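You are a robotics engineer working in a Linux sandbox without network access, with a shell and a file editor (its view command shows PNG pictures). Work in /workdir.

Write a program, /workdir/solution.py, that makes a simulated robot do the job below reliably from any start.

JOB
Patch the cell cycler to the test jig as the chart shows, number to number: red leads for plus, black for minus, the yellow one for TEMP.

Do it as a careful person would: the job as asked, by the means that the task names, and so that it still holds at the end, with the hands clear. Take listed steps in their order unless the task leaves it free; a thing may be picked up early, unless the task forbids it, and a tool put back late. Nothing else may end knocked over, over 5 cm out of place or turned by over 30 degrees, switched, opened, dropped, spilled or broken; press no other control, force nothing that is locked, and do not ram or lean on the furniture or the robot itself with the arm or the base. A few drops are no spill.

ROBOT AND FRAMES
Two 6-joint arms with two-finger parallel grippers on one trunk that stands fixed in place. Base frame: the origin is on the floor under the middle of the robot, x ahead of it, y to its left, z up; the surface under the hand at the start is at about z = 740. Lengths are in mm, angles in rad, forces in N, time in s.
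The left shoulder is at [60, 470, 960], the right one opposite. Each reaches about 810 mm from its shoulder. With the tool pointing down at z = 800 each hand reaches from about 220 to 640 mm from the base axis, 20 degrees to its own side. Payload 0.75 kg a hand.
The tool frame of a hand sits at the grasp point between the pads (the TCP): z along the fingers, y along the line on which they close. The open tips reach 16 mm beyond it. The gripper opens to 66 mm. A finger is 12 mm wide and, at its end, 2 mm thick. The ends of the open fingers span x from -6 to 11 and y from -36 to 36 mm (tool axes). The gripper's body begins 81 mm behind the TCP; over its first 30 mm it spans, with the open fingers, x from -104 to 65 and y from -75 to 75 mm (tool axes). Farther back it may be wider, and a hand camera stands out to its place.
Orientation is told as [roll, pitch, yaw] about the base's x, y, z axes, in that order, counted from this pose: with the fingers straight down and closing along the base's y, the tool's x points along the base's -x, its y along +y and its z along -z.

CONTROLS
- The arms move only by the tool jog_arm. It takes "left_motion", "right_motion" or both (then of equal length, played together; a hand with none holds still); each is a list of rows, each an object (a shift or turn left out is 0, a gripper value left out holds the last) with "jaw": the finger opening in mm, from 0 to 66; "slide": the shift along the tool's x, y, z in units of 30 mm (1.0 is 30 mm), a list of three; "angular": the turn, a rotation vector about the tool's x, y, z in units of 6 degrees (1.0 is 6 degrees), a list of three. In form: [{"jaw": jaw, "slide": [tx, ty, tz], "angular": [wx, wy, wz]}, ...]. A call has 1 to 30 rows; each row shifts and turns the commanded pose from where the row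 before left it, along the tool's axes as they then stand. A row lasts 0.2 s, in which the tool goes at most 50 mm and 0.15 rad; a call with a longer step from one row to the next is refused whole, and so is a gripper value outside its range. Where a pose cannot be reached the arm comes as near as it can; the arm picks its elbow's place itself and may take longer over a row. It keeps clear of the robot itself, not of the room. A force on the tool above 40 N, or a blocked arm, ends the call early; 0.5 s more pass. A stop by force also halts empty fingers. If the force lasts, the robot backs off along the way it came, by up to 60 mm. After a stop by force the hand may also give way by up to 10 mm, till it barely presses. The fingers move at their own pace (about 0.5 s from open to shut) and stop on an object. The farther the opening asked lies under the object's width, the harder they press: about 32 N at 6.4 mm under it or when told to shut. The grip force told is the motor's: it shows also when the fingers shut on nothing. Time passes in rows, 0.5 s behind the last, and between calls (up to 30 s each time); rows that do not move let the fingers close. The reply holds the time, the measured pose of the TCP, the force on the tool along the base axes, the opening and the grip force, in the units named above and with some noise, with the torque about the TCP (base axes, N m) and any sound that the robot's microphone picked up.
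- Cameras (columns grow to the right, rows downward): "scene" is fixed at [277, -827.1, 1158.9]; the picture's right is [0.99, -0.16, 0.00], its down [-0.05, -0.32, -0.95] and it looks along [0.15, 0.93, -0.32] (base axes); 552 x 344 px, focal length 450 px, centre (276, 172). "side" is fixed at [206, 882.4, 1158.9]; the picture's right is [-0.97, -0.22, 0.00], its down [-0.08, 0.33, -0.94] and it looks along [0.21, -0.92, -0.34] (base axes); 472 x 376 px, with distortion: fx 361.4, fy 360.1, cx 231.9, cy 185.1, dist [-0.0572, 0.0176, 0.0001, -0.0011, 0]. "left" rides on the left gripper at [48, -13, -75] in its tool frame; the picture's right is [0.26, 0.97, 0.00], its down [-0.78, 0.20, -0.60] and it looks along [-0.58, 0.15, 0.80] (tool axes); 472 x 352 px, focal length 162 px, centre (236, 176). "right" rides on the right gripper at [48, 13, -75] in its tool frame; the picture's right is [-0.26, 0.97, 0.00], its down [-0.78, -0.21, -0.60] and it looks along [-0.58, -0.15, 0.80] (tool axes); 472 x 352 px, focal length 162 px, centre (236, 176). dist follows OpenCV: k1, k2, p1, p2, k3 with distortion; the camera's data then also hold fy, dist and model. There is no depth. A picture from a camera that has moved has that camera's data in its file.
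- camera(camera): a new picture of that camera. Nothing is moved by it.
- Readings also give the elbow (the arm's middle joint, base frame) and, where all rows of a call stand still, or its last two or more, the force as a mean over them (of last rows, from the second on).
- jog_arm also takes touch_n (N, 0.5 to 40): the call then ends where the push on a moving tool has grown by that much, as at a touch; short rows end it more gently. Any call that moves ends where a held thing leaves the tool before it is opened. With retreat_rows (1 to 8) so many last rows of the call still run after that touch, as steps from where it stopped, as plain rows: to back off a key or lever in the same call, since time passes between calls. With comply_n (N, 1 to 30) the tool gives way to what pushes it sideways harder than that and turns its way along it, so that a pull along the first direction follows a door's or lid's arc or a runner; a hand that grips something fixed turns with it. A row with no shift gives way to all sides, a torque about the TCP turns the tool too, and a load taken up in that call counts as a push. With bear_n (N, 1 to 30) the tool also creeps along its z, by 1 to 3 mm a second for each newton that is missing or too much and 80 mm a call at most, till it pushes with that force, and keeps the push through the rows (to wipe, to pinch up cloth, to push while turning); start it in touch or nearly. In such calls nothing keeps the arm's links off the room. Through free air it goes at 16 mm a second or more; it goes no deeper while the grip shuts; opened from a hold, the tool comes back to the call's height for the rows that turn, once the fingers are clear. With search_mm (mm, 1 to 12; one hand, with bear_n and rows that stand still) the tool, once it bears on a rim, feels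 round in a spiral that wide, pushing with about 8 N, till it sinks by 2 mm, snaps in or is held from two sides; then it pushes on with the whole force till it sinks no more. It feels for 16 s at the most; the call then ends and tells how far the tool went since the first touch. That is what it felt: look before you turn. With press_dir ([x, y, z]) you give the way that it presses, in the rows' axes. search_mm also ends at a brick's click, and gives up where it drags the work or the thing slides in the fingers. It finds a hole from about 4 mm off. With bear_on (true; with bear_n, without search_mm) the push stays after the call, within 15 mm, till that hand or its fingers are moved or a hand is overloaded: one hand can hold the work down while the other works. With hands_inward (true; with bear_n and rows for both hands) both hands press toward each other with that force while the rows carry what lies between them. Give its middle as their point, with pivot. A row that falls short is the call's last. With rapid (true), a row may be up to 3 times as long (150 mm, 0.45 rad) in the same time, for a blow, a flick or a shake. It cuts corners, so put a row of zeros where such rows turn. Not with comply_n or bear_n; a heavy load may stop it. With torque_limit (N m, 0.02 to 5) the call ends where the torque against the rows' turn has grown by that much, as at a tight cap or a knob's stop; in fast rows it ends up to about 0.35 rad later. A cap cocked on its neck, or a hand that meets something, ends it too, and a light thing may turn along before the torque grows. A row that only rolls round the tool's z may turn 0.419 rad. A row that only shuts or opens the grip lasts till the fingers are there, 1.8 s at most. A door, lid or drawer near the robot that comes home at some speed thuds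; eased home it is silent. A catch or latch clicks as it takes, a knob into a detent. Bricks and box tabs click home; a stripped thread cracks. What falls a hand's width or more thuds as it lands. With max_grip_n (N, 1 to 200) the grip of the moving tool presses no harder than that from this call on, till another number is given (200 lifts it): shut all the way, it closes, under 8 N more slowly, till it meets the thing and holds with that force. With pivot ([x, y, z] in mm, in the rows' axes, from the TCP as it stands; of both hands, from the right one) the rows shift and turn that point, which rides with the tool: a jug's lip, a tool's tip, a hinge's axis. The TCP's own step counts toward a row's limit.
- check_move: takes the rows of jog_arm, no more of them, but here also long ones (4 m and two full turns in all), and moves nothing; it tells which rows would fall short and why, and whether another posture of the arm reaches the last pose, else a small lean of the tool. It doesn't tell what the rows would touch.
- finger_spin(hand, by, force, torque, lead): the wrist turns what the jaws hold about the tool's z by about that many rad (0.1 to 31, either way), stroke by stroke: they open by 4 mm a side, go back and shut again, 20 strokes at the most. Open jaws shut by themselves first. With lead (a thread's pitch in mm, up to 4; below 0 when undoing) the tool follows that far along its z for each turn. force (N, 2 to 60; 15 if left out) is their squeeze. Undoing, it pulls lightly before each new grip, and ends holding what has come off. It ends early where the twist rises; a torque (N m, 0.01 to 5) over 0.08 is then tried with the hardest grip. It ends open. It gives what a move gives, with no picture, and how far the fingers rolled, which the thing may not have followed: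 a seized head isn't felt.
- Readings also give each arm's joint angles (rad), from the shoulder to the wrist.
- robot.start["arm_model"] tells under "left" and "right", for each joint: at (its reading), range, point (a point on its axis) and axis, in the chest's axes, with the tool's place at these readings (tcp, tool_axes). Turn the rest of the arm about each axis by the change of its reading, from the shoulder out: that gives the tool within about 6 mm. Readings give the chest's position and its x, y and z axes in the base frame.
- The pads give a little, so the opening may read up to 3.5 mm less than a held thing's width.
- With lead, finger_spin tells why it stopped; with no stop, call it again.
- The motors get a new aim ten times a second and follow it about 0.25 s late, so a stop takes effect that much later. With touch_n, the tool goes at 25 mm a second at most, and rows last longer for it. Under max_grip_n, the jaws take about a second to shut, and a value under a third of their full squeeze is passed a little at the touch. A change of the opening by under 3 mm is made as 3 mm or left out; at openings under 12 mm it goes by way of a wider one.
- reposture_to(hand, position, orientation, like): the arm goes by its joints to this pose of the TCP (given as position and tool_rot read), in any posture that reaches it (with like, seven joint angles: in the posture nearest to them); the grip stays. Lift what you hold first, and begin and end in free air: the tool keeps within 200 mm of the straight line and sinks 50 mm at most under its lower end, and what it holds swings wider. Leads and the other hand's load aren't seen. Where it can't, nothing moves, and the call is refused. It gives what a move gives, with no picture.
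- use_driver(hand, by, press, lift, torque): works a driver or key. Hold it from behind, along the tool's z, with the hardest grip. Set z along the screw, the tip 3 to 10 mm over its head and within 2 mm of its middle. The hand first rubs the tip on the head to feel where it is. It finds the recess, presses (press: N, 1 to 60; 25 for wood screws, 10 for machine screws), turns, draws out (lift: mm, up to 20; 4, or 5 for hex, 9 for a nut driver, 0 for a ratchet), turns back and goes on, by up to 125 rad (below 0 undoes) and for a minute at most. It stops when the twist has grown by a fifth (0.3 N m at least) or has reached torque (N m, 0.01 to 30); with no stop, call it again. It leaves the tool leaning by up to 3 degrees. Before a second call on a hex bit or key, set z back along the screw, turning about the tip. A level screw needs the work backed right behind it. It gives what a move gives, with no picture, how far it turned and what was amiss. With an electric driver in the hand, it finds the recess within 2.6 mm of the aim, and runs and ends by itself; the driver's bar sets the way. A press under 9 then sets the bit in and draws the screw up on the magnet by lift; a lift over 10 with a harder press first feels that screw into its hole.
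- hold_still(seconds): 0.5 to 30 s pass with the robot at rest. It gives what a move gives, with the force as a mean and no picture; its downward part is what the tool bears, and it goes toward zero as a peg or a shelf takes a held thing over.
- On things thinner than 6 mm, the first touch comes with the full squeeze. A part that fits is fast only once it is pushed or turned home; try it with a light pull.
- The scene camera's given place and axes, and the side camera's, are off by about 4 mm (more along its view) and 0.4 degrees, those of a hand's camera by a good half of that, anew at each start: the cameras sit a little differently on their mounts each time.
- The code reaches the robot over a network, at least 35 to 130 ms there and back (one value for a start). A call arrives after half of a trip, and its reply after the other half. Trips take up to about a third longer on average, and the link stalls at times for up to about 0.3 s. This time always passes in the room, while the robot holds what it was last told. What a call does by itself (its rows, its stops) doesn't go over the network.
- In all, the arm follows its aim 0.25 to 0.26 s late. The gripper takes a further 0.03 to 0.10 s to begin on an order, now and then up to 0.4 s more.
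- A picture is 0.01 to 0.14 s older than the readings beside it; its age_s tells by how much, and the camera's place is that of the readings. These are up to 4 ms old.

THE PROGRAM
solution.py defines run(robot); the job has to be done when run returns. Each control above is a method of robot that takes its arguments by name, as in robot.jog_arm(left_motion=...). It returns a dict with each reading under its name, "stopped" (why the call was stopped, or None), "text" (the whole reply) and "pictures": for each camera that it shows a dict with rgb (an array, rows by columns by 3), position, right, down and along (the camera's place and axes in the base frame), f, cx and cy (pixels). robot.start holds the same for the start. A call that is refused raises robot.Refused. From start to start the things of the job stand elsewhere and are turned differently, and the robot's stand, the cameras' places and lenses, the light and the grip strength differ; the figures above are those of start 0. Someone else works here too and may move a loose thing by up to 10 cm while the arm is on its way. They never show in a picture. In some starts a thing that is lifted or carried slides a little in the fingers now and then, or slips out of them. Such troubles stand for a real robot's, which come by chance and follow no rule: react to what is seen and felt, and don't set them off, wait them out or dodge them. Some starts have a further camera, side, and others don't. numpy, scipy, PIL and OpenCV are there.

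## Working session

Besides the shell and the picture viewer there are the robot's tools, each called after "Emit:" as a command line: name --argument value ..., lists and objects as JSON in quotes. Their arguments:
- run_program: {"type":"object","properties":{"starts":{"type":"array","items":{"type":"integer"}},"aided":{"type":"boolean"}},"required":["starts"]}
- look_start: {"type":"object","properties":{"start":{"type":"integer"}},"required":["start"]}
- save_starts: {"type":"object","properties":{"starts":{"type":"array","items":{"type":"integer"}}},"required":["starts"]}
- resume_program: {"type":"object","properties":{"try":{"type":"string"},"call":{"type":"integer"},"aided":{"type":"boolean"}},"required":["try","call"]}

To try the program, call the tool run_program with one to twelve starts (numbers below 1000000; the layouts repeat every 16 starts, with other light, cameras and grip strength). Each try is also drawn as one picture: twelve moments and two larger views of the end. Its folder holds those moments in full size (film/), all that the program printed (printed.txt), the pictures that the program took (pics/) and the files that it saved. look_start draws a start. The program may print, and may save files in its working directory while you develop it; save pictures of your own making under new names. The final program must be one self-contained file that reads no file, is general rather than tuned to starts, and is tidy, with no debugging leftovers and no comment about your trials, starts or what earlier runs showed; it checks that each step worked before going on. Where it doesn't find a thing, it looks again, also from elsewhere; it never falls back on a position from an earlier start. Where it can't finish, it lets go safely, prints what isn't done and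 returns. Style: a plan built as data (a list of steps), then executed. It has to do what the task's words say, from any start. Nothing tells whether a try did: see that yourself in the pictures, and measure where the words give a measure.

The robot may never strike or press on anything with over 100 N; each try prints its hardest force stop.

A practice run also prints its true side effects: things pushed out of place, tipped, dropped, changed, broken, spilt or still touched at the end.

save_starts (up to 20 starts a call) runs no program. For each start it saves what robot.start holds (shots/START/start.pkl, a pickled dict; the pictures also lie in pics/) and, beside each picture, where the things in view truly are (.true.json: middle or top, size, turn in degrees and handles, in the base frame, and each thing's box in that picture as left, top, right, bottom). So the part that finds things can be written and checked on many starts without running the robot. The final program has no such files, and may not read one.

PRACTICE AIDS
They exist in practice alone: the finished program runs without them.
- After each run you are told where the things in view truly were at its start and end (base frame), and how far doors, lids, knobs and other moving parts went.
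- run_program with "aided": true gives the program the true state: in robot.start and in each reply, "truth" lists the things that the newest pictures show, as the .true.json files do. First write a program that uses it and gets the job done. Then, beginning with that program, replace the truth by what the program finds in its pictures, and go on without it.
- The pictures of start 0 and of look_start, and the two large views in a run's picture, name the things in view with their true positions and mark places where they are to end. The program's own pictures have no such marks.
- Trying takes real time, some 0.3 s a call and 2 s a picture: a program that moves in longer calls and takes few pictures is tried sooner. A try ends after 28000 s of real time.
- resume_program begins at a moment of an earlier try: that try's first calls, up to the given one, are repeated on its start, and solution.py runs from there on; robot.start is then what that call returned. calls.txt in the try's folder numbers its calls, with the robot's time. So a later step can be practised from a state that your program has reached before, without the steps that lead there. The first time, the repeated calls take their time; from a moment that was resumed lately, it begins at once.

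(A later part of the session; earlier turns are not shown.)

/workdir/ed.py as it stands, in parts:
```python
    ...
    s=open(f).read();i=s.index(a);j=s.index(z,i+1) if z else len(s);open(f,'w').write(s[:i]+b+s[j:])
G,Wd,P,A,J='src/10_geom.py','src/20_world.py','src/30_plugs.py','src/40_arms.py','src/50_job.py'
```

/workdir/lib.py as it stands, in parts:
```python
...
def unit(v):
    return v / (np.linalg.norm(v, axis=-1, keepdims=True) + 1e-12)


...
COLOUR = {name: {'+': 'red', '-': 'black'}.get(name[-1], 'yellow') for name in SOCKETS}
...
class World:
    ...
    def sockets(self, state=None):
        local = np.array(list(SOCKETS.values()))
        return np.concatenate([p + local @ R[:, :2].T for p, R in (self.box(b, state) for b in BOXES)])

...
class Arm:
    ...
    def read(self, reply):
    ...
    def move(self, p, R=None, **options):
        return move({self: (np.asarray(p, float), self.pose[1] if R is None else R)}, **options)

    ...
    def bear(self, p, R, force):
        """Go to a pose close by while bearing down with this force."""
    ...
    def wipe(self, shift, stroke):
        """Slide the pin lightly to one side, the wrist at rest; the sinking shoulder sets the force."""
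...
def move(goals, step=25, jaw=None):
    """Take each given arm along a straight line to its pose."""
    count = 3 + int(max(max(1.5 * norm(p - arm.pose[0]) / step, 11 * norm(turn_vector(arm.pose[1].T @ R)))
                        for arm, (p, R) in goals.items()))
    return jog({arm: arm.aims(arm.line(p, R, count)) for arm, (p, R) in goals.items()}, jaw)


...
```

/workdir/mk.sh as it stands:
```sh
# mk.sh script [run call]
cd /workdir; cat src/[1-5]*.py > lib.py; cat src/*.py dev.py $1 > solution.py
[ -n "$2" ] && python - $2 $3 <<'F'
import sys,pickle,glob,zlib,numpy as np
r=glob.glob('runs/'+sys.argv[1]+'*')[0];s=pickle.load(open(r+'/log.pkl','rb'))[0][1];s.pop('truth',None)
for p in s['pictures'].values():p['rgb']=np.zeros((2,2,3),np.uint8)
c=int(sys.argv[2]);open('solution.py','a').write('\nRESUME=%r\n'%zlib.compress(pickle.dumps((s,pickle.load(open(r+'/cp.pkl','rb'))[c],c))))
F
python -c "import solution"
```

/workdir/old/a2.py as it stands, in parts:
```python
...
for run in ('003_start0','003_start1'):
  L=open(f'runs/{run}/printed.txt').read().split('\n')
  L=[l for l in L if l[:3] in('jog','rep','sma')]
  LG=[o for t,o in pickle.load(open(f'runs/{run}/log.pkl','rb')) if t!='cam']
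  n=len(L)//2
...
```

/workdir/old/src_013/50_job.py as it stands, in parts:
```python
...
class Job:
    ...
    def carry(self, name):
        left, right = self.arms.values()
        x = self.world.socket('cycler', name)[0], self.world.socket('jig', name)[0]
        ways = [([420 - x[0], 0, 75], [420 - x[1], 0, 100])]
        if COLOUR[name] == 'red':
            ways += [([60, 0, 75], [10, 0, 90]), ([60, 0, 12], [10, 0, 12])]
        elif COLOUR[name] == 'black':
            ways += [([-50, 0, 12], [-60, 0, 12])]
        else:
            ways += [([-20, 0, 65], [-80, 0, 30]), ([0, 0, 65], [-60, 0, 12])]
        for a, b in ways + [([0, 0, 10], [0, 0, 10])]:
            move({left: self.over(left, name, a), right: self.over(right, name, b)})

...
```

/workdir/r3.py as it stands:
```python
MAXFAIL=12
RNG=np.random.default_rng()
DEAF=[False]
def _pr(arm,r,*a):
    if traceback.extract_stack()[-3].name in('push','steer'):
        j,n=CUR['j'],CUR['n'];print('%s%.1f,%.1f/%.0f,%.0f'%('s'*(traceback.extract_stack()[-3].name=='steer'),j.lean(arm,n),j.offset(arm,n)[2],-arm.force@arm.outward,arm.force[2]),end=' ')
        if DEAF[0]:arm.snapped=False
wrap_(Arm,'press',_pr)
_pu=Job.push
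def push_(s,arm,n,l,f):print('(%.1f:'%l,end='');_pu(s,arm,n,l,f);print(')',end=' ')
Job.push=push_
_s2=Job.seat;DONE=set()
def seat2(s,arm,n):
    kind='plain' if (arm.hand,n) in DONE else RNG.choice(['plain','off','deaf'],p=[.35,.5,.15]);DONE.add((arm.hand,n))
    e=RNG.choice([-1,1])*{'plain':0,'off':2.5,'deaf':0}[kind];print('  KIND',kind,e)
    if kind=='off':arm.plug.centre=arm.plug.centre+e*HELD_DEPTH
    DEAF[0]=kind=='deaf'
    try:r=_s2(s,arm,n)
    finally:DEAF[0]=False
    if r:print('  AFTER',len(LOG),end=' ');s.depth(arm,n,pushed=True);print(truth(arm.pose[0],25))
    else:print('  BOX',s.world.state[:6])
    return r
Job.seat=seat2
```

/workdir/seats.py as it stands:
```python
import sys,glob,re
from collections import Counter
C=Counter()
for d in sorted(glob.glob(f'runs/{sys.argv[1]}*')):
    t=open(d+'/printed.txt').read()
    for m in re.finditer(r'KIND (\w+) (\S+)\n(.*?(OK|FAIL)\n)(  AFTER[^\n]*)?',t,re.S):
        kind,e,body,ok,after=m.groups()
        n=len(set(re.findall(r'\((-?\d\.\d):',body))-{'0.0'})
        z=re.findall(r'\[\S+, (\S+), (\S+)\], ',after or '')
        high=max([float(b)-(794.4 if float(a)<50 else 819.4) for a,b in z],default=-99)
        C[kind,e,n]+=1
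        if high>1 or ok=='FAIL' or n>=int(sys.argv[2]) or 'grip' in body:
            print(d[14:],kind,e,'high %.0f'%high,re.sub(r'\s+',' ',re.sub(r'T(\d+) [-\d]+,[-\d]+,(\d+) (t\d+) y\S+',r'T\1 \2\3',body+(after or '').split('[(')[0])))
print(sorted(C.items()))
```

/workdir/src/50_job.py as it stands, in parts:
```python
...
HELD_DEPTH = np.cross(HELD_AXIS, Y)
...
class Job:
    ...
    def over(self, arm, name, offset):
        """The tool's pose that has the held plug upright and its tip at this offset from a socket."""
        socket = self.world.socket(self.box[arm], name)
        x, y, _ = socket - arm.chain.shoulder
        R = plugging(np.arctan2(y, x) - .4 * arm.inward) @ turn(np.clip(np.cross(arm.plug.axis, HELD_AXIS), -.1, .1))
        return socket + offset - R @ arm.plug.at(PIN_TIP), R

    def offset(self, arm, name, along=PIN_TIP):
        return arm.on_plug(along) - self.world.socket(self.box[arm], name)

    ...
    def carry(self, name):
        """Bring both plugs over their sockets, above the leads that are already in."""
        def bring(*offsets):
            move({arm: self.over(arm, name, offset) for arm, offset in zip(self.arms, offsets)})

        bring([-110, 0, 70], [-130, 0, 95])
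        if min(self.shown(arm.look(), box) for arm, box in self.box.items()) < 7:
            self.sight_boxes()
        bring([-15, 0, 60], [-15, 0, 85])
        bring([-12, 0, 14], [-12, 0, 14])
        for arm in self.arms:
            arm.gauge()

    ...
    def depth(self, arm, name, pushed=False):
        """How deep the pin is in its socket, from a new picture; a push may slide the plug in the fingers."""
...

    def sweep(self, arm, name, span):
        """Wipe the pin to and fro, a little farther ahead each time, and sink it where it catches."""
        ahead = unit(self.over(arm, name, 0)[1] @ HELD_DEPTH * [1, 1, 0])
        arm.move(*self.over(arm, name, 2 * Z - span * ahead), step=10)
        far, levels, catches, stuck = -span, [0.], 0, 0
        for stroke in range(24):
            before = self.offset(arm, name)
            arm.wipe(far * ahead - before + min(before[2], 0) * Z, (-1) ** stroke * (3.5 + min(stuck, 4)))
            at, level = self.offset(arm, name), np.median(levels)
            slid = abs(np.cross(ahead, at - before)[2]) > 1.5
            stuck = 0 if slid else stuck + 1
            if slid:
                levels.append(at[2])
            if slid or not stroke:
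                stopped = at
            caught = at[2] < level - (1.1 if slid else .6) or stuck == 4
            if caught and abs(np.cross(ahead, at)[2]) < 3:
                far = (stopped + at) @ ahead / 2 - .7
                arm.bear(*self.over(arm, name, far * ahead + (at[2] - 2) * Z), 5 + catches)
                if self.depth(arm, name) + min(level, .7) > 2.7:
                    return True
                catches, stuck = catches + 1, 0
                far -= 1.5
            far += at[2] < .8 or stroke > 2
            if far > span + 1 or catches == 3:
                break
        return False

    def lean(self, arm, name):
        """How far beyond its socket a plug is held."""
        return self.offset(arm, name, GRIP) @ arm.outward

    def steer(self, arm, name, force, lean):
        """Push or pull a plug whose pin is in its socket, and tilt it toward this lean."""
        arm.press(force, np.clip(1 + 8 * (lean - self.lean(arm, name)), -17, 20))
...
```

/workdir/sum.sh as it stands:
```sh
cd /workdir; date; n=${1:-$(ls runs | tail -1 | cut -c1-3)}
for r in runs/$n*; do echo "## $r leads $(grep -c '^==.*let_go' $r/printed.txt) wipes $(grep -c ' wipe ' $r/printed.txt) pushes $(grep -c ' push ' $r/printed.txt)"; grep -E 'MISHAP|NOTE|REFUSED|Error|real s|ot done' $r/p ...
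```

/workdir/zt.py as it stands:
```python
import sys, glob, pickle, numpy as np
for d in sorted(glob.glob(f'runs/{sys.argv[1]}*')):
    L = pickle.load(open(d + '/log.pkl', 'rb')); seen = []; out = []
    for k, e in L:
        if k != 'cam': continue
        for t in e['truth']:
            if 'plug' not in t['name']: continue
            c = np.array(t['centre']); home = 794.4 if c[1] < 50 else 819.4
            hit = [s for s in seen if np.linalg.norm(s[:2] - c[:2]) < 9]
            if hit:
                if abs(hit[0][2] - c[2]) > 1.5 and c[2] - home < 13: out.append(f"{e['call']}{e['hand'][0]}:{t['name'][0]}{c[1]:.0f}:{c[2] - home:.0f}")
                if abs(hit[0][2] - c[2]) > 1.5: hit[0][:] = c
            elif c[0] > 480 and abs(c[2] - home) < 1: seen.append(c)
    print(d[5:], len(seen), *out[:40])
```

View /workdir/v/m.png

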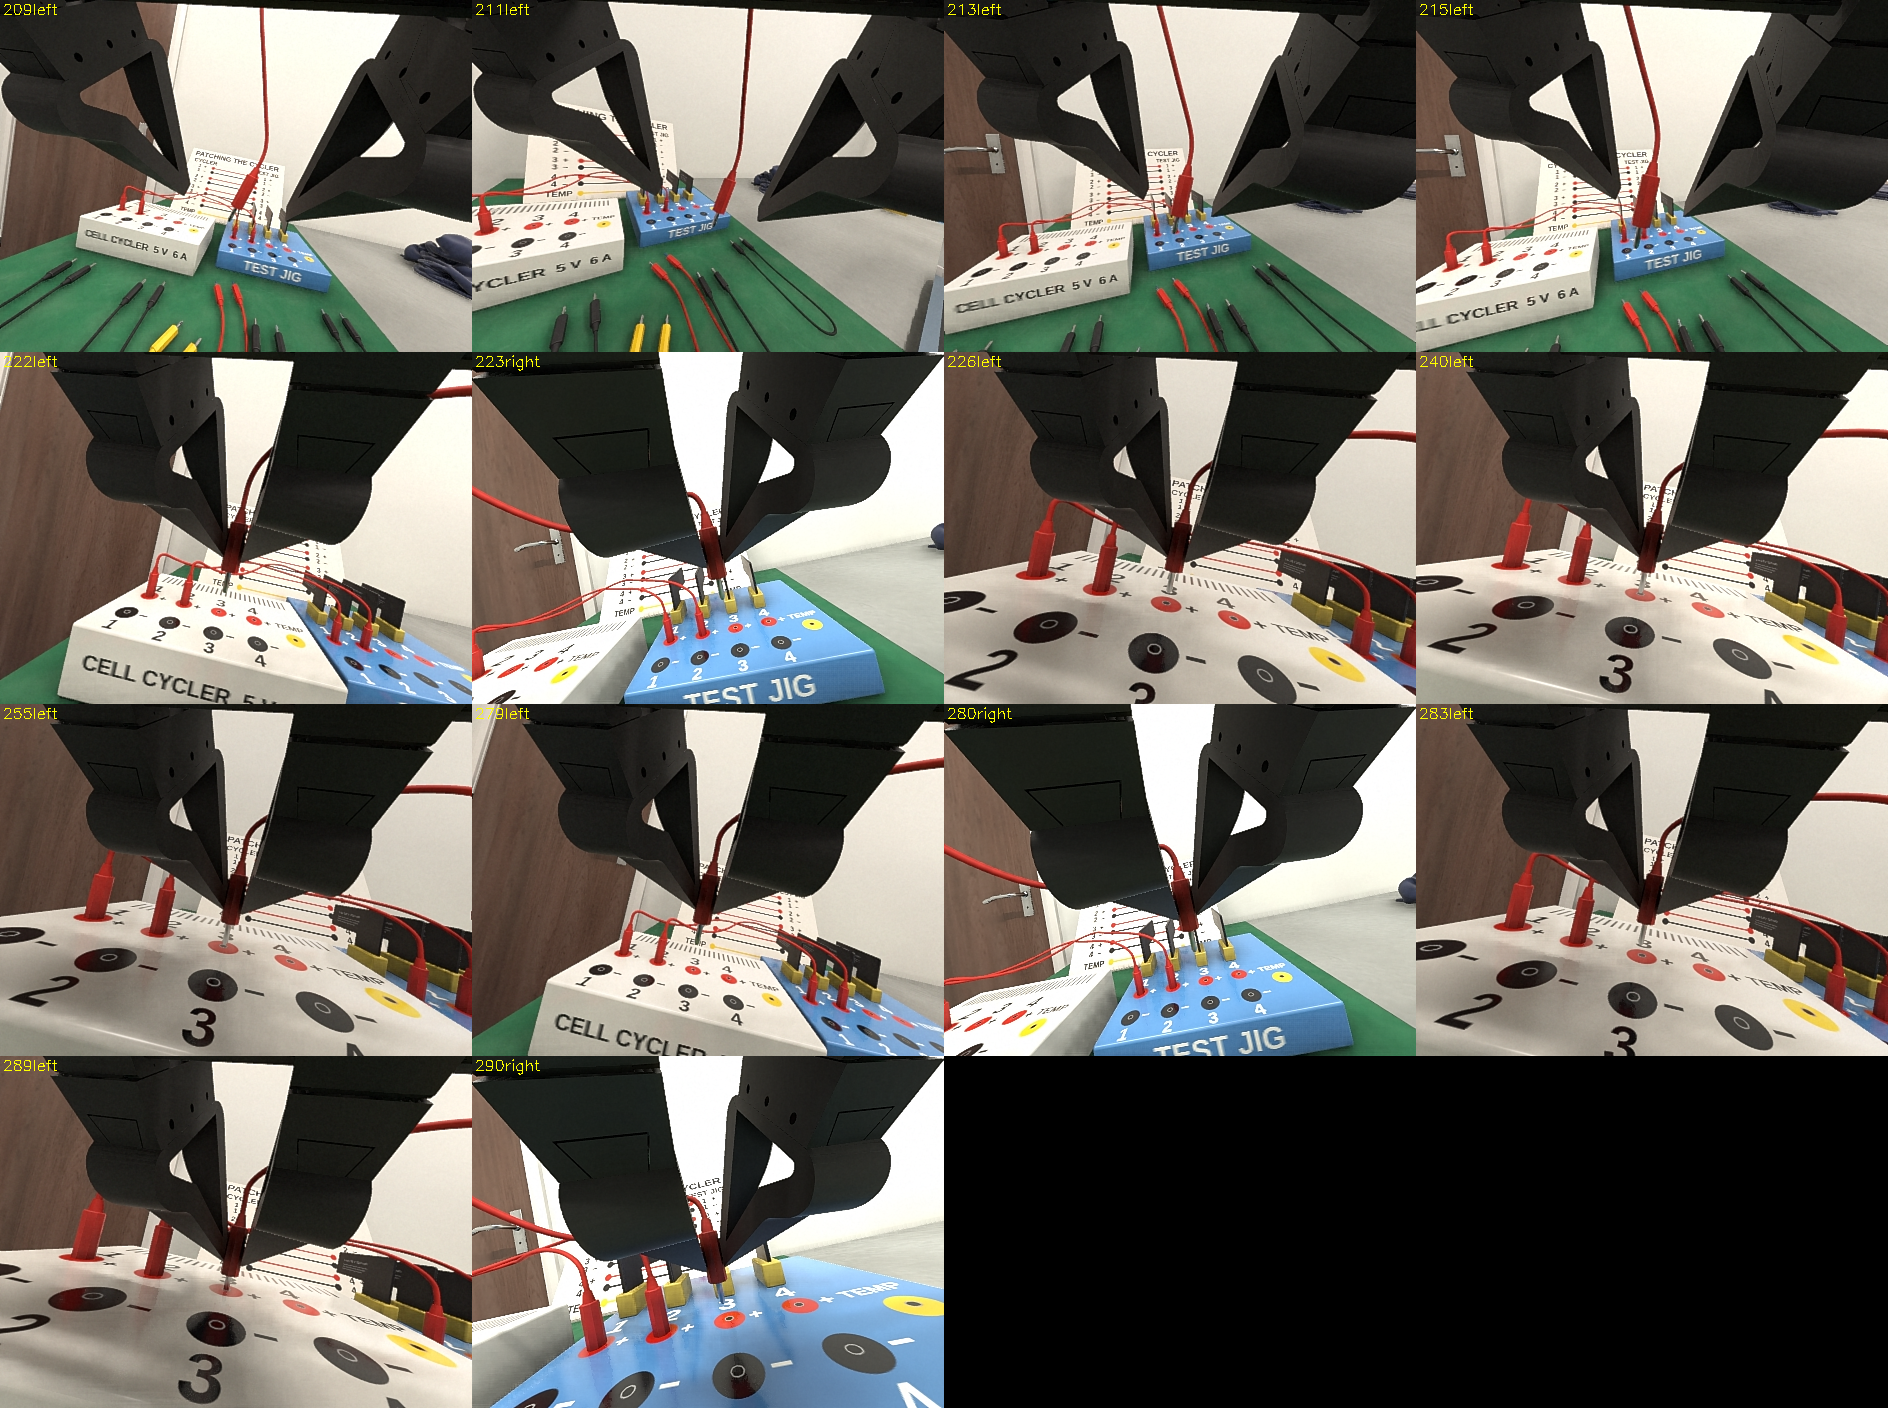

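```bash
cd /workdir && cat > wst.py <<'F'
import re,glob,sys,numpy as np
from collections import Counter
C=Counter()
for d in sorted(sum((glob.glob(f'runs/{r}*') for r in sys.argv[1:]),[])):
    t=open(d+'/printed.txt').read()
    for m in re.finditer(r'== (\S+) plug_in|check (\d+) \w+ \(array\(\[(.*?)\]\).*\n  wipe (\w) (.*) (OK|FAIL)',t):
        if m[1]:name=m[1];first=set();continue
        h=m[4];S=np.array([list(map(int,x)) for x in re.findall(r'(-?\d+),(-?\d+),(-?\d+)/(-?\d+)',m[5])])
        k=h not in first;first.add(h);C[h,name,m[6]]+=k
        if m[6]=='FAIL' and k:
            y=S[1:,1];print(d[5:],name,h,m[2],'dep',m[3].split(',')[2].strip(),'y',*y,'| catches',m[5].count('=>'))
print([(h,n,C[h,n,'FAIL'],C[h,n,'OK']) for h in 'lr' for n in ('1+','2+','3+','4+','TEMP','4-','3-','2-','1-')])
F
python wst.py 036 041 042 043 044
```

```text
036_start48 3+ l 171 dep 7.6 y 2 -2 -3 -7 -3 -3 1 | catches 0
036_start49 3+ l 174 dep 8.3 y 1 -1 -1 -1 -1 -1 -8 -8 0 -8 0 | catches 1
036_start49 3- l 430 dep 8.9 y 1 -1 -1 -2 0 0 0 | catches 1
036_start50 3+ l 191 dep 8.5 y 1 -2 0 -4 3 -4 1 -3 | catches 0
036_start50 TEMP l 327 dep 9.9 y 3 -5 0 -1 2 -6 0 -3 1 | catches 0
036_start50 3- r 475 dep 4.3 y -1 4 0 2 -1 -1 -1 | catches 0
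036_start50 1- l 622 dep 7.5 y 4 -3 0 -1 1 -2 2 | catches 0
036_start50 1- r 645 dep 7.5 y -4 6 0 0 0 | catches 3
036_start51 3- r 471 dep 2.6 y 0 0 0 | catches 3
036_start53 4- l 371 dep 9.1 y 0 -3 -2 -6 -2 -5 -1 | catches 0
036_start53 3- l 476 dep 9. y 0 -10 -1 -8 -4 -7 -5 | catches 1
036_start53 2- l 581 dep 4.3 y 0 -7 -5 -7 -3 -6 0 -3 | catches 0
036_start53 1- l 691 dep 3.7 y -1 -8 1 -7 -2 -3 -1 -6 -4 -5 | catches 0
036_start54 1- l 579 dep 4.2 y 0 -3 1 -3 0 -1 -1 | catches 0
036_start54 1- r 600 dep 7.3 y -1 -1 -1 -1 -1 0 0 | catches 3
036_start55 4- l 414 dep 7.2 y 4 -2 0 -3 1 -4 2 | catches 0
036_start55 3- l 502 dep 8.1 y 1 -1 -1 | catches 3
036_start55 2- l 605 dep 3.3 y 4 -4 2 -4 -1 -5 -2 -4 | catches 0
036_start55 1- l 702 dep 10.1 y 1 -1 1 -1 0 -4 2 | catches 0
041_start53 3+ r 202 dep 4.3 y -3 1 -1 1 0 2 0 | catches 0
041_start53 TEMP r 385 dep 4.5 y -3 1 -1 2 -5 3 -1 | catches 0
041_start53 3- r 525 dep 3.7 y 0 2 0 1 1 1 -8 | catches 0
041_start53 1- r 715 dep 9.1 y -5 7 0 3 -2 8 5 1 | catches 1
041_start55 2+ l 132 dep 8.6 y -3 -4 0 -4 2 -2 1 | catches 0
041_start55 3- l 593 dep 9. y -1 -6 -2 -6 -2 -3 2 | catches 0
042_start52 4- l 418 dep 9.5 y -2 -5 -1 -1 0 -6 0 | catches 0
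042_start52 3- l 501 dep 7.7 y 2 -4 2 -2 -2 -5 -3 | catches 0
042_start55 TEMP l 362 dep 7.8 y 2 -1 3 -3 4 1 1 | catches 0
042_start55 4- l 470 dep 9.2 y 8 3 5 0 7 4 3 -1 | catches 0
042_start55 2- l 643 dep 3.8 y 3 -4 6 0 0 | catches 2
042_start55 1- l 729 dep 4.7 y 7 -3 5 -2 4 0 3 -1 1 | catches 0
043_start52 4- l 474 dep 9.6 y 5 4 5 3 5 5 4 | catches 0
043_start53 3+ l 203 dep 9.8 y 4 -6 0 0 -1 | catches 3
043_start53 2- l 576 dep 3.9 y -1 -3 -1 -5 -1 -3 -1 | catches 0
043_start54 1+ r 71 dep 3.8 y 5 5 -7 -4 -3 3 -1 | catches 0
043_start54 4+ r 334 dep 9.4 y 2 4 4 4 -3 1 1 2 3 2 | catches 3
043_start55 3+ l 211 dep 5.6 y 0 -1 -1 -5 3 -3 1 | catches 0
043_start55 3- r 535 dep 5.1 y -3 0 -2 1 2 0 1 | catches 0
044_start103 2+ l 135 dep 7.5 y 1 -4 -1 -5 -1 -3 -1 -1 | catches 0
044_start103 3+ l 226 dep 5.7 y 1 -7 0 -4 -2 -4 -2 -7 -3 | catches 0
044_start52 2+ l 125 dep 8. y 2 -2 -3 -3 3 -4 1 | catches 1
044_start52 4+ l 287 dep 3.1 y 3 -9 4 -6 0 -3 | catches 2
044_start52 4- l 433 dep 9.2 y 4 -4 2 -4 -2 -2 4 -4 1 | catches 0
044_start52 3- l 511 dep 9.2 y 3 -6 -1 -3 -3 -5 | catches 1
044_start52 2- l 609 dep 2.6 y 3 -7 2 -3 4 -3 1 -4 -1 | catches 0
044_start52 1- l 710 dep 5.1 y 2 -6 3 -4 1 -4 3 -5 3 -3 | catches 0
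044_start53 2- l 575 dep 1.2 y 4 0 1 -3 1 0 4 | catches 0
044_start53 2- l 630 dep 0.7 y 4 -2 0 -2 0 -2 1 -2 | catches 0
044_start55 1- l 692 dep 3.2 y 3 -1 -1 -4 1 -3 1 | catches 0
[('l', '1+', 0, 28), ('l', '2+', 3, 25), ('l', '3+', 6, 23), ('l', '4+', 1, 28), ('l', 'TEMP', 2, 26), ('l', '4-', 6, 23), ('l', '3-', 6, 24), ('l', '2-', 7, 22), ('l', '1-', 7, 21), ('r', '1+', 1, 27), ('r', '2+', 0, 28), ('r', '3+', 1, 27), ('r', '4+', 1, 28), ('r', 'TEMP', 1, 27), ('r', '4-', 0, 28), ('r', '3-', 4, 25), ('r', '2-', 0, 28), ('r', '1-', 3, 25)]
```

```bash
cd /workdir && python - <<'F'
import pickle,cv2,numpy as np,re
ims=[]
for run in ('044_start103','044_start55'):
    t=open(f'runs/{run}/printed.txt').read();L=pickle.load(open(f'runs/{run}/log.pkl','rb'))
    def first(step,hand,k=0):
        a=int(re.search(r'== '+re.escape(step)+r' \d+ (\d+)',t)[1])
        return [n for n in range(a,len(L)) if L[n][0]=='cam' and L[n][1]['hand']==hand][k]
    for n in (first('3+ take_other_end','left'),first('3+ carry','left'),first('4+ carry','left'),first('TEMP carry','left')):
        e=L[n][1];im=np.ascontiguousarray(e['pic']['rgb'][::-1,::-1,::-1]);cv2.putText(im,str(n)+e['hand'],(2,14),0,.5,(0,255,255),1);ims.append(im)
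L=pickle.load(open('runs/044_start103/log.pkl','rb'))
for k,e in L:
    if k=='fixed':
        im=e['pic']['rgb'][:,:,::-1];h,w=im.shape[:2]
        im=im[100:320,240:535] if e['name']=='scene' else im[110:330,0:295]
        ims.append(cv2.resize(im,(472,352),interpolation=cv2.INTER_CUBIC))
ims+=[ims[0]*0]*(-len(ims)%4)
cv2.imwrite('v/m.png',np.vstack([np.hstack(ims[k:k+4]) for k in range(0,len(ims),4)]))
F
```

```text
(no output)
```

View /workdir/v/m.png

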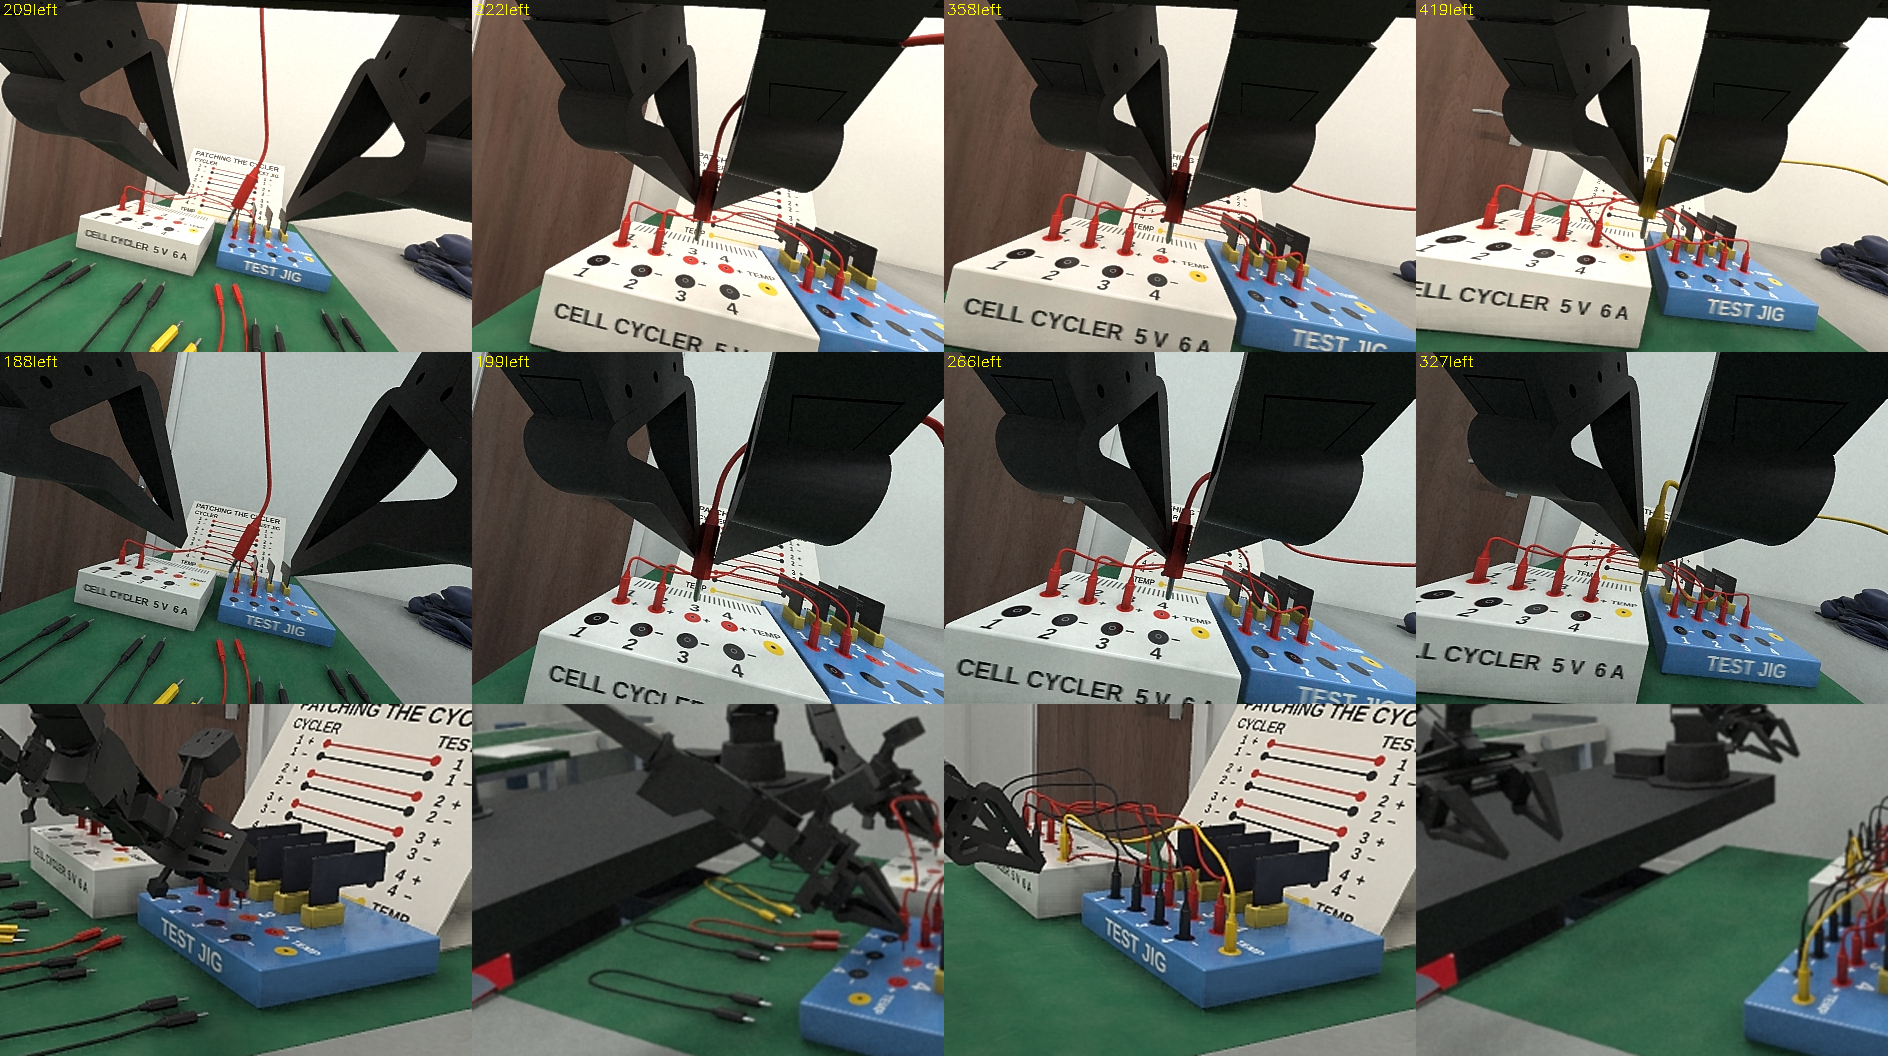

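```bash
cd /workdir && mkdir -p old/src_044 && cp src/*.py old/src_044/ && python - <<'F'
p='src/50_job.py';s=open(p).read()
def rep(a,b):
    global s
    assert s.count(a)==1,a
    s=s.replace(a,b)
rep('''        """Bring both plugs over their sockets, above the leads that are already in."""
''','''        """Bring both plugs over their sockets. One hand lifts the cable over the plugs that are already in;
        the other comes in low, so that it brushes their cables aside instead of pressing them down."""
''')
rep('''        bring([-15, 0, 60], [-15, 0, 85])
''','''        if COLOUR[name] == 'black':
            bring([-15, 0, 60], [-45, 0, 30])
        else:
            bring([-45, 0, 25], [-15, 0, 85])
''')
a=s.index('    def sweep(');b=s.index('    def lean(')
s=s[:a]+'''    def sweep(self, arm, name, span):
        """Wipe the pin to and fro, a little farther ahead each time, and sink it where it catches.
        Strokes to a side on which they fall short are made longer."""
        ahead = unit(self.over(arm, name, 0)[1] @ HELD_DEPTH * [1, 1, 0])
        inward = arm.inward * np.cross(Z, ahead)
        arm.move(*self.over(arm, name, 2 * Z - span * ahead), step=10)
        far, levels, catches, stuck, length = -span, [0.], 0, 0, {1: 3.5, -1: 3.5}
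        for stroke in range(26):
            before, side = self.offset(arm, name), (-1) ** stroke
            arm.wipe(far * ahead - before + min(before[2], 0) * Z, side * (length[side] + min(stuck, 3)))
            at, level = self.offset(arm, name), np.median(levels)
            slid = abs((at - before) @ inward) > 1.5
            stuck = 0 if slid else stuck + 1
            if slid:
                levels.append(at[2])
            if slid or not stroke:
                stopped = at
            caught = at[2] < level - (1.1 if slid else .6) or stuck == 4
            if caught and abs(at @ inward) < 3:
                far = (stopped + at) @ ahead / 2 - .7
                arm.bear(*self.over(arm, name, far * ahead + (at[2] - 2) * Z), 5 + catches)
                if self.depth(arm, name) + min(level, .7) > 2.7:
                    return True
                catches, stuck = catches + 1, 0
                far -= 1.5
            elif at[2] > level - .5:
                length[side] = np.clip(length[side] + .6 * (2.5 - side * at @ inward), 3.5, 7)
            if at[2] < .8 or stroke > 2:
                far += .5 if max(side * before @ inward, -side * at @ inward) > 1 else 1
            if far > span + 1 or catches == 3:
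                break
        return False

'''+s[b:]
open(p,'w').write(s)
F
sed "s/p=\[.35,.5,.15\]/p=[1,0,0]/" r3.py > r4.py; sh mk.sh r4.py
```

```text
(no output)
```

Emit:
run_program --starts '[49,50,52,53,55,103]' --aided true

```text
start 49: the program ran to its end; ended at 993 s after 655 calls; force stops 0; side effects: none; picture: runs/045_start49/film.png
truly, at the start (base frame, mm): red lead middle [311.0, 314.0, 742.0]; red plug middle [425.0, 331.0, 746.0], turned 90.0 degrees; red plug middle [425.0, 298.0, 746.0], turned 90.0 degrees; black lead middle [321.0, 259.0, 742.0]; black plug middle [436.0, 264.0, 746.0], turned 84.0 degrees; black plug middle [432.0, 231.0, 746.0], turned 84.0 degrees; red lead middle [273.0, 190.0, 742.0]; red plug middle [387.0, 198.0, 746.0], turned 86.0 degrees; red plug middle [384.0, 165.0, 746.0], turned 86.0 degrees; black lead middle [320.0, 121.0, 742.0]; black plug middle [434.0, 130.0, 746.0], turned 86.0 degrees; black plug middle [432.0, 97.0, 746.0], turned 86.0 degrees; yellow lead middle [291.0, 42.0, 742.0]; yellow plug middle [404.0, 62.0, 746.0], turned 91.0 degrees; yellow plug middle [405.0, 29.0, 746.0], turned 91.0 degrees; red lead middle [299.0, -20.0, 742.0]
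truly, at the end (base frame, mm): red lead middle [594.0, 47.0, 852.0]; red plug middle [562.0, -93.0, 794.0], turned -48.0 degrees; red plug middle [552.0, 185.0, 819.0], turned -89.0 degrees; black lead middle [551.0, 48.0, 851.0]; black plug middle [520.0, -90.0, 794.0], turned -37.0 degrees; black plug middle [510.0, 185.0, 819.0], turned -110.0 degrees; red lead middle [595.0, 94.0, 847.0]; red plug middle [565.0, -47.0, 794.0], turned -44.0 degrees; red plug middle [552.0, 231.0, 819.0], turned -96.0 degrees; black lead middle [550.0, 1.0, 854.0]; black plug middle [518.0, -136.0, 794.0], turned -34.0 degrees; black plug middle [510.0, 139.0, 819.0], turned -114.0 degrees; yellow lead middle [567.0, -47.0, 857.0]; yellow plug middle [535.0, -183.0, 794.0], turned -53.0 degrees; yellow plug middle [530.0, 93.0, 819.0], turned -113.0 degrees; red lead middle [597.0, 142.0, 843.0]

start 50: the program ran to its end; ended at 931 s after 608 calls; force stops 0; side effects: none; picture: runs/045_start50/film.png
truly, at the start (base frame, mm): red lead middle [318.0, 293.0, 742.0]; red plug middle [427.0, 329.0, 746.0], turned 100.0 degrees; red plug middle [433.0, 296.0, 746.0], turned 100.0 degrees; black lead middle [321.0, 242.0, 742.0]; black plug middle [434.0, 260.0, 746.0], turned 91.0 degrees; black plug middle [435.0, 227.0, 746.0], turned 91.0 degrees; red lead middle [297.0, 183.0, 742.0]; red plug middle [411.0, 197.0, 746.0], turned 89.0 degrees; red plug middle [410.0, 164.0, 746.0], turned 89.0 degrees; black lead middle [307.0, 109.0, 742.0]; black plug middle [419.0, 131.0, 746.0], turned 93.0 degrees; black plug middle [421.0, 98.0, 746.0], turned 93.0 degrees; yellow lead middle [290.0, 37.0, 742.0]; yellow plug middle [401.0, 65.0,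 746.0], turned 96.0 degrees; yellow plug middle [404.0, 32.0, 746.0], turned 96.0 degrees; red lead middle [312.0, -16.0, 742.0]
truly, at the end (base frame, mm): red lead middle [589.0, 46.0, 852.0]; red plug middle [550.0, -90.0, 794.0], turned -51.0 degrees; red plug middle [552.0, 185.0, 819.0], turned -89.0 degrees; black lead middle [542.0, 43.0, 860.0]; black plug middle [508.0, -93.0, 794.0], turned -49.0 degrees; black plug middle [510.0, 185.0, 819.0], turned -92.0 degrees; red lead middle [588.0, 93.0, 847.0]; red plug middle [547.0, -44.0, 794.0], turned -42.0 degrees; red plug middle [552.0, 231.0, 819.0], turned -87.0 degrees; black lead middle [545.0, -2.0, 863.0]; black plug middle [512.0, -139.0, 794.0], turned -48.0 degrees; black plug middle [510.0, 139.0, 819.0], turned -95.0 degrees; yellow lead middle [569.0, -47.0, 858.0]; yellow plug middle [535.0, -183.0, 794.0], turned -50.0 degrees; yellow plug middle [530.0, 93.0, 819.0], turned -99.0 degrees; red lead middle [586.0, 140.0, 843.0]

start 52: the program ran to its end; ended at 1046 s after 662 calls; force stops 0; side effects: none; picture: runs/045_start52/film.png
truly, at the start (base frame, mm): red lead middle [324.0, 311.0, 742.0]; red plug middle [437.0, 331.0, 746.0], turned 92.0 degrees; red plug middle [438.0, 298.0, 746.0], turned 92.0 degrees; black lead middle [312.0, 248.0, 742.0]; black plug middle [425.0, 264.0, 746.0], turned 90.0 degrees; black plug middle [425.0, 232.0, 746.0], turned 90.0 degrees; red lead middle [277.0, 181.0, 742.0]; red plug middle [390.0, 202.0, 746.0], turned 92.0 degrees; red plug middle [391.0, 169.0, 746.0], turned 92.0 degrees; black lead middle [277.0, 121.0, 742.0]; black plug middle [390.0, 139.0, 746.0], turned 91.0 degrees; black plug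 middle [390.0, 106.0, 746.0], turned 91.0 degrees; yellow lead middle [313.0, 58.0, 742.0]; yellow plug middle [426.0, 75.0, 746.0], turned 90.0 degrees; yellow plug middle [426.0, 43.0, 746.0], turned 90.0 degrees; red lead middle [312.0, -16.0, 742.0]
truly, at the end (base frame, mm): red lead middle [586.0, 46.0, 853.0]; red plug middle [542.0, -86.0, 794.0], turned -56.0 degrees; red plug middle [552.0, 185.0, 819.0], turned -89.0 degrees; black lead middle [542.0, 46.0, 856.0]; black plug middle [500.0, -87.0, 794.0], turned -50.0 degrees; black plug middle [510.0, 185.0, 819.0], turned -90.0 degrees; red lead middle [587.0, 94.0, 847.0]; red plug middle [541.0, -40.0, 794.0], turned -45.0 degrees; red plug middle [552.0, 231.0, 819.0], turned -85.0 degrees; black lead middle [541.0, -2.0, 858.0]; black plug middle [501.0, -133.0, 794.0], turned -45.0 degrees; black plug middle [510.0, 139.0, 819.0], turned -102.0 degrees; yellow lead middle [563.0, -46.0, 859.0]; yellow plug middle [522.0, -179.0, 794.0], turned -49.0 degrees; yellow plug middle [530.0, 93.0, 819.0], turned -98.0 degrees; red lead middle [586.0, 141.0, 843.0]

start 53: the program ran to its end; ended at 993 s after 648 calls; force stops 0; side effects: none; picture: runs/045_start53/film.png
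truly, at the start (base frame, mm): red lead middle [303.0, 323.0, 742.0]; red plug middle [417.0, 330.0, 746.0], turned 85.0 degrees; red plug middle [414.0, 297.0, 746.0], turned 85.0 degrees; black lead middle [312.0, 248.0, 742.0]; black plug middle [425.0, 265.0, 746.0], turned 90.0 degrees; black plug middle [425.0, 232.0, 746.0], turned 90.0 degrees; red lead middle [315.0, 179.0, 742.0]; red plug middle [428.0, 197.0, 746.0], turned 91.0 degrees; red plug middle [428.0, 164.0, 746.0], turned 91.0 degrees; black lead middle [314.0, 111.0, 742.0]; black plug middle [426.0, 132.0, 746.0], turned 92.0 degrees; black plug middle [428.0, 99.0, 746.0], turned 92.0 degrees; yellow lead middle [312.0, 50.0, 742.0]; yellow plug middle [425.0, 67.0, 746.0], turned 90.0 degrees; yellow plug middle [425.0, 34.0, 746.0], turned 90.0 degrees; red lead middle [311.0, -9.0, 742.0]
truly, at the end (base frame, mm): red lead middle [612.0, 59.0, 854.0]; red plug middle [589.0, -74.0, 794.0], turned -45.0 degrees; red plug middle [552.0, 185.0, 819.0], turned -92.0 degrees; black lead middle [567.0, 57.0, 858.0]; black plug middle [547.0, -73.0, 794.0], turned -43.0 degrees; black plug middle [510.0, 185.0, 819.0], turned -107.0 degrees; red lead middle [614.0, 107.0, 848.0]; red plug middle [590.0, -28.0, 794.0], turned -46.0 degrees; red plug middle [552.0, 231.0, 819.0], turned -86.0 degrees; black lead middle [568.0, 12.0, 855.0]; black plug middle [546.0, -119.0, 794.0], turned -52.0 degrees; black plug middle [510.0, 139.0, 819.0], turned -96.0 degrees; yellow lead middle [585.0, -33.0, 856.0]; yellow plug middle [565.0, -166.0, 794.0], turned -51.0 degrees; yellow plug middle [530.0, 93.0, 819.0], turned -97.0 degrees; red lead middle [614.0, 154.0, 845.0]

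start 55: the program ran to its end; ended at 1037 s after 653 calls; force stops 0; side effects: none; picture: runs/045_start55/film.png
truly, at the start (base frame, mm): red lead middle [291.0, 320.0, 742.0]; red plug middle [406.0, 328.0, 746.0], turned 85.0 degrees; red plug middle [403.0, 295.0, 746.0], turned 85.0 degrees; black lead middle [312.0, 248.0, 742.0]; black plug middle [425.0, 264.0, 746.0], turned 90.0 degrees; black plug middle [425.0, 232.0, 746.0], turned 90.0 degrees; red lead middle [307.0, 183.0, 742.0]; red plug middle [420.0, 200.0, 746.0], turned 90.0 degrees; red plug middle [420.0, 167.0, 746.0], turned 90.0 degrees; black lead middle [308.0, 114.0, 743.0]; black plug middle [418.0, 136.0, 746.0], turned 89.0 degrees; black plug middle [424.0, 102.0, 746.0], turned 93.0 degrees; yellow lead middle [261.0, 95.0, 743.0]; yellow plug middle [370.0, 59.0, 746.0], turned 68.0 degrees; yellow plug middle [356.0, 31.0, 746.0], turned 64.0 degrees; red lead middle [350.0, -20.0, 742.0]
truly, at the end (base frame, mm): red lead middle [612.0, 100.0, 853.0]; red plug middle [597.0, -41.0, 794.0], turned -50.0 degrees; red plug middle [552.0, 231.0, 819.0], turned -84.0 degrees; black lead middle [564.0, 50.0, 862.0]; black plug middle [556.0, -87.0, 794.0], turned -51.0 degrees; black plug middle [510.0, 185.0, 819.0], turned -96.0 degrees; red lead middle [612.0, 146.0, 850.0]; red plug middle [596.0, 5.0, 794.0], turned -42.0 degrees; red plug middle [552.0, 277.0, 819.0], turned -83.0 degrees; black lead middle [561.0, 3.0, 858.0]; black plug middle [510.0, 139.0, 819.0], turned 86.0 degrees; black plug middle [557.0, -133.0, 794.0], turned 110.0 degrees; yellow lead middle [585.0, -40.0, 861.0]; yellow plug middle [577.0, -179.0, 794.0],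 turned -53.0 degrees; yellow plug middle [530.0, 93.0, 819.0], turned -99.0 degrees; red lead middle [608.0, 53.0, 853.0]

start 103: the program ran to its end; ended at 1042 s after 644 calls; force stops 0; side effects: none; picture: runs/045_start103/film.png
truly, at the start (base frame, mm): red lead middle [291.0, 320.0, 742.0]; red plug middle [406.0, 328.0, 746.0], turned 85.0 degrees; red plug middle [403.0, 295.0, 746.0], turned 85.0 degrees; black lead middle [312.0, 248.0, 742.0]; black plug middle [425.0, 264.0, 746.0], turned 90.0 degrees; black plug middle [425.0, 232.0, 746.0], turned 90.0 degrees; red lead middle [307.0, 183.0, 742.0]; red plug middle [420.0, 200.0, 746.0], turned 90.0 degrees; red plug middle [420.0, 167.0, 746.0], turned 90.0 degrees; black lead middle [308.0, 114.0, 743.0]; black plug middle [418.0, 136.0, 746.0], turned 89.0 degrees; black plug middle [424.0, 102.0, 746.0], turned 93.0 degrees; yellow lead middle [261.0, 95.0, 743.0]; yellow plug middle [370.0, 59.0, 746.0], turned 68.0 degrees; yellow plug middle [356.0, 31.0, 746.0], turned 64.0 degrees; red lead middle [350.0, -20.0, 742.0]
truly, at the end (base frame, mm): red lead middle [611.0, 100.0, 850.0]; red plug middle [597.0, -41.0, 794.0], turned -43.0 degrees; red plug middle [552.0, 231.0, 819.0], turned -101.0 degrees; black lead middle [565.0, 50.0, 863.0]; black plug middle [556.0, -87.0, 794.0], turned -48.0 degrees; black plug middle [510.0, 185.0, 819.0], turned -93.0 degrees; red lead middle [612.0, 147.0, 847.0]; red plug middle [596.0, 5.0, 794.0], turned -41.0 degrees; red plug middle [552.0, 277.0, 819.0], turned -84.0 degrees; black lead middle [563.0, 4.0, 856.0]; black plug middle [510.0, 139.0, 819.0], turned 83.0 degrees; black plug middle [557.0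, -133.0, 794.0], turned 117.0 degrees; yellow lead middle [586.0, -40.0, 855.0]; yellow plug middle [577.0, -179.0, 794.0], turned -45.0 degrees; yellow plug middle [530.0, 93.0, 820.0], turned -115.0 degrees; red lead middle [608.0, 54.0, 852.0]
```

```bash
cd /workdir && sh sum.sh 045; python zt.py 045; python seats.py 045 4 | sed 's/settle [^)]*)[^)]*)/REGRIP/g' | cut -c1-900; python wst.py 045; grep -ho 'AFTER.*=> \[[^]]*\]' runs/045*/printed.txt | sed 's/\]//' | awk '{print $NF}' | sort -n | tail -5 | tr '\n' ' '
```

```text
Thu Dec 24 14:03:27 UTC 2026
## runs/045_start103 leads 9 wipes 18 pushes 18
real s 1373
## runs/045_start49 leads 9 wipes 20 pushes 18
real s 1310
## runs/045_start50 leads 9 wipes 18 pushes 18
real s 1200
## runs/045_start52 leads 9 wipes 19 pushes 18
real s 1379
## runs/045_start53 leads 9 wipes 18 pushes 18
real s 1248
## runs/045_start55 leads 9 wipes 19 pushes 18
real s 1358
045_start103 10
045_start49 10
045_start50 10
045_start52 10
045_start53 10
045_start55 10
103 plain 0 high -0  push l [ 2.7 -0.1 -4.4] (0.5:s1.8,-7.0/-5,17 s1.5,-7.0/-4,20 s0.8,-8.1/-4,20 s0.7,-9.7/-2,25 ) => [ 1.2 0.3 -9.3] F25 g7.4 (2.5:s2.0,-10.2/19,20 s2.0,-10.3/12,24 s2.0,-10.5/11,28 ) => [ 2.2 0.4 -9.7] F28 g6.9 REGRIP 10.2 (-2.5:s-0.4,-13.6/-14,12 ) [ 0.2 0.9 -14. ] snap OK AFTER 357 => [ 0.6 0.4 -13.1] F4 g10.0 
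52 plain 0 high -0  push l [ 0.9 0.1 -8.3] REGRIP 10.5 (0.5:s0.2,-9.1/0,15 s-0.1,-11.4/-4,15 s0.4,-13.5/5,22 ) [ 0.1 -0.5 -13.8] snap OK AFTER 501 => [ 0.6 -0.2 -14.2] F0 g11.2 
53 plain 0 high -0  push r [ 1. 1.2 -4.4] (0.5:s0.9,-7.9/2,17 s1.0,-8.0/-2,19 s0.8,-9.3/-4,21 s-0.3,-13.6/-2,21 ) => [-0.8 0.7 -8.2] F21 g5.1 REGRIP 10.1 (2.5:s2.1,-10.5/10,21 s1.7,-11.0/5,21 s1.8,-11.2/6,22 ) => [ 1.4 0.4 -7.7] F22 g6.9 REGRIP 10.4 (-2.5:s-0.9,-8.3/-9,15 s-1.2,-8.5/-10,21 s-1.2,-9.0/-9,25 ) => [-0.8 0. -8.8] F25 g9.2 (4.2:) [ 0.5 0.1 -14.4] snap OK AFTER 229 => [ 0.4 0.4 -13.8] F3 g8.5 
55 plain 0 high -0  push l [-0.8 -0.4 -8.7] REGRIP 10.2 (0.5:s1.2,-9.7/10,20 s0.5,-10.2/-2,19 s-0.3,-15.0/-1,22 ) [ -0.1 0.2 -15.2] snap OK AFTER 358 => [ -0.1 0.3 -13.7] F2 g11.9 
[(('plain', '0', 1), 103), (('plain', '0', 2), 3), (('plain', '0', 3), 1), (('plain', '0', 4), 1)]
045_start49 2+ l 117 dep 5.4 y 2 -1 1 -2 2 -4 3 | catches 0
045_start49 3- r 458 dep 4.3 y -1 2 -2 2 -5 2 2 | catches 0
045_start52 4- r 384 dep 5.1 y 1 2 4 4 -4 2 -2 6 -1 | catches 0
045_start55 2- r 530 dep 7.1 y -1 -1 2 2 -7 5 0 4 | catches 0
[('l', '1+', 0, 6), ('l', '2+', 1, 5), ('l', '3+', 0, 6), ('l', '4+', 0, 6), ('l', 'TEMP', 0, 6), ('l', '4-', 0, 6), ('l', '3-', 0, 6), ('l', '2-', 0, 6), ('l', '1-', 0, 6), ('r', '1+', 0, 6), ('r', '2+', 0, 6), ('r', '3+', 0, 6), ('r', '4+', 0, 6), ('r', 'TEMP', 0, 6), ('r', '4-', 1, 5), ('r', '3-', 1, 5), ('r', '2-', 1, 5), ('r', '1-', 0, 6)]
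-13.4 -13.4 -13.3 -13.3 -13.1 
```

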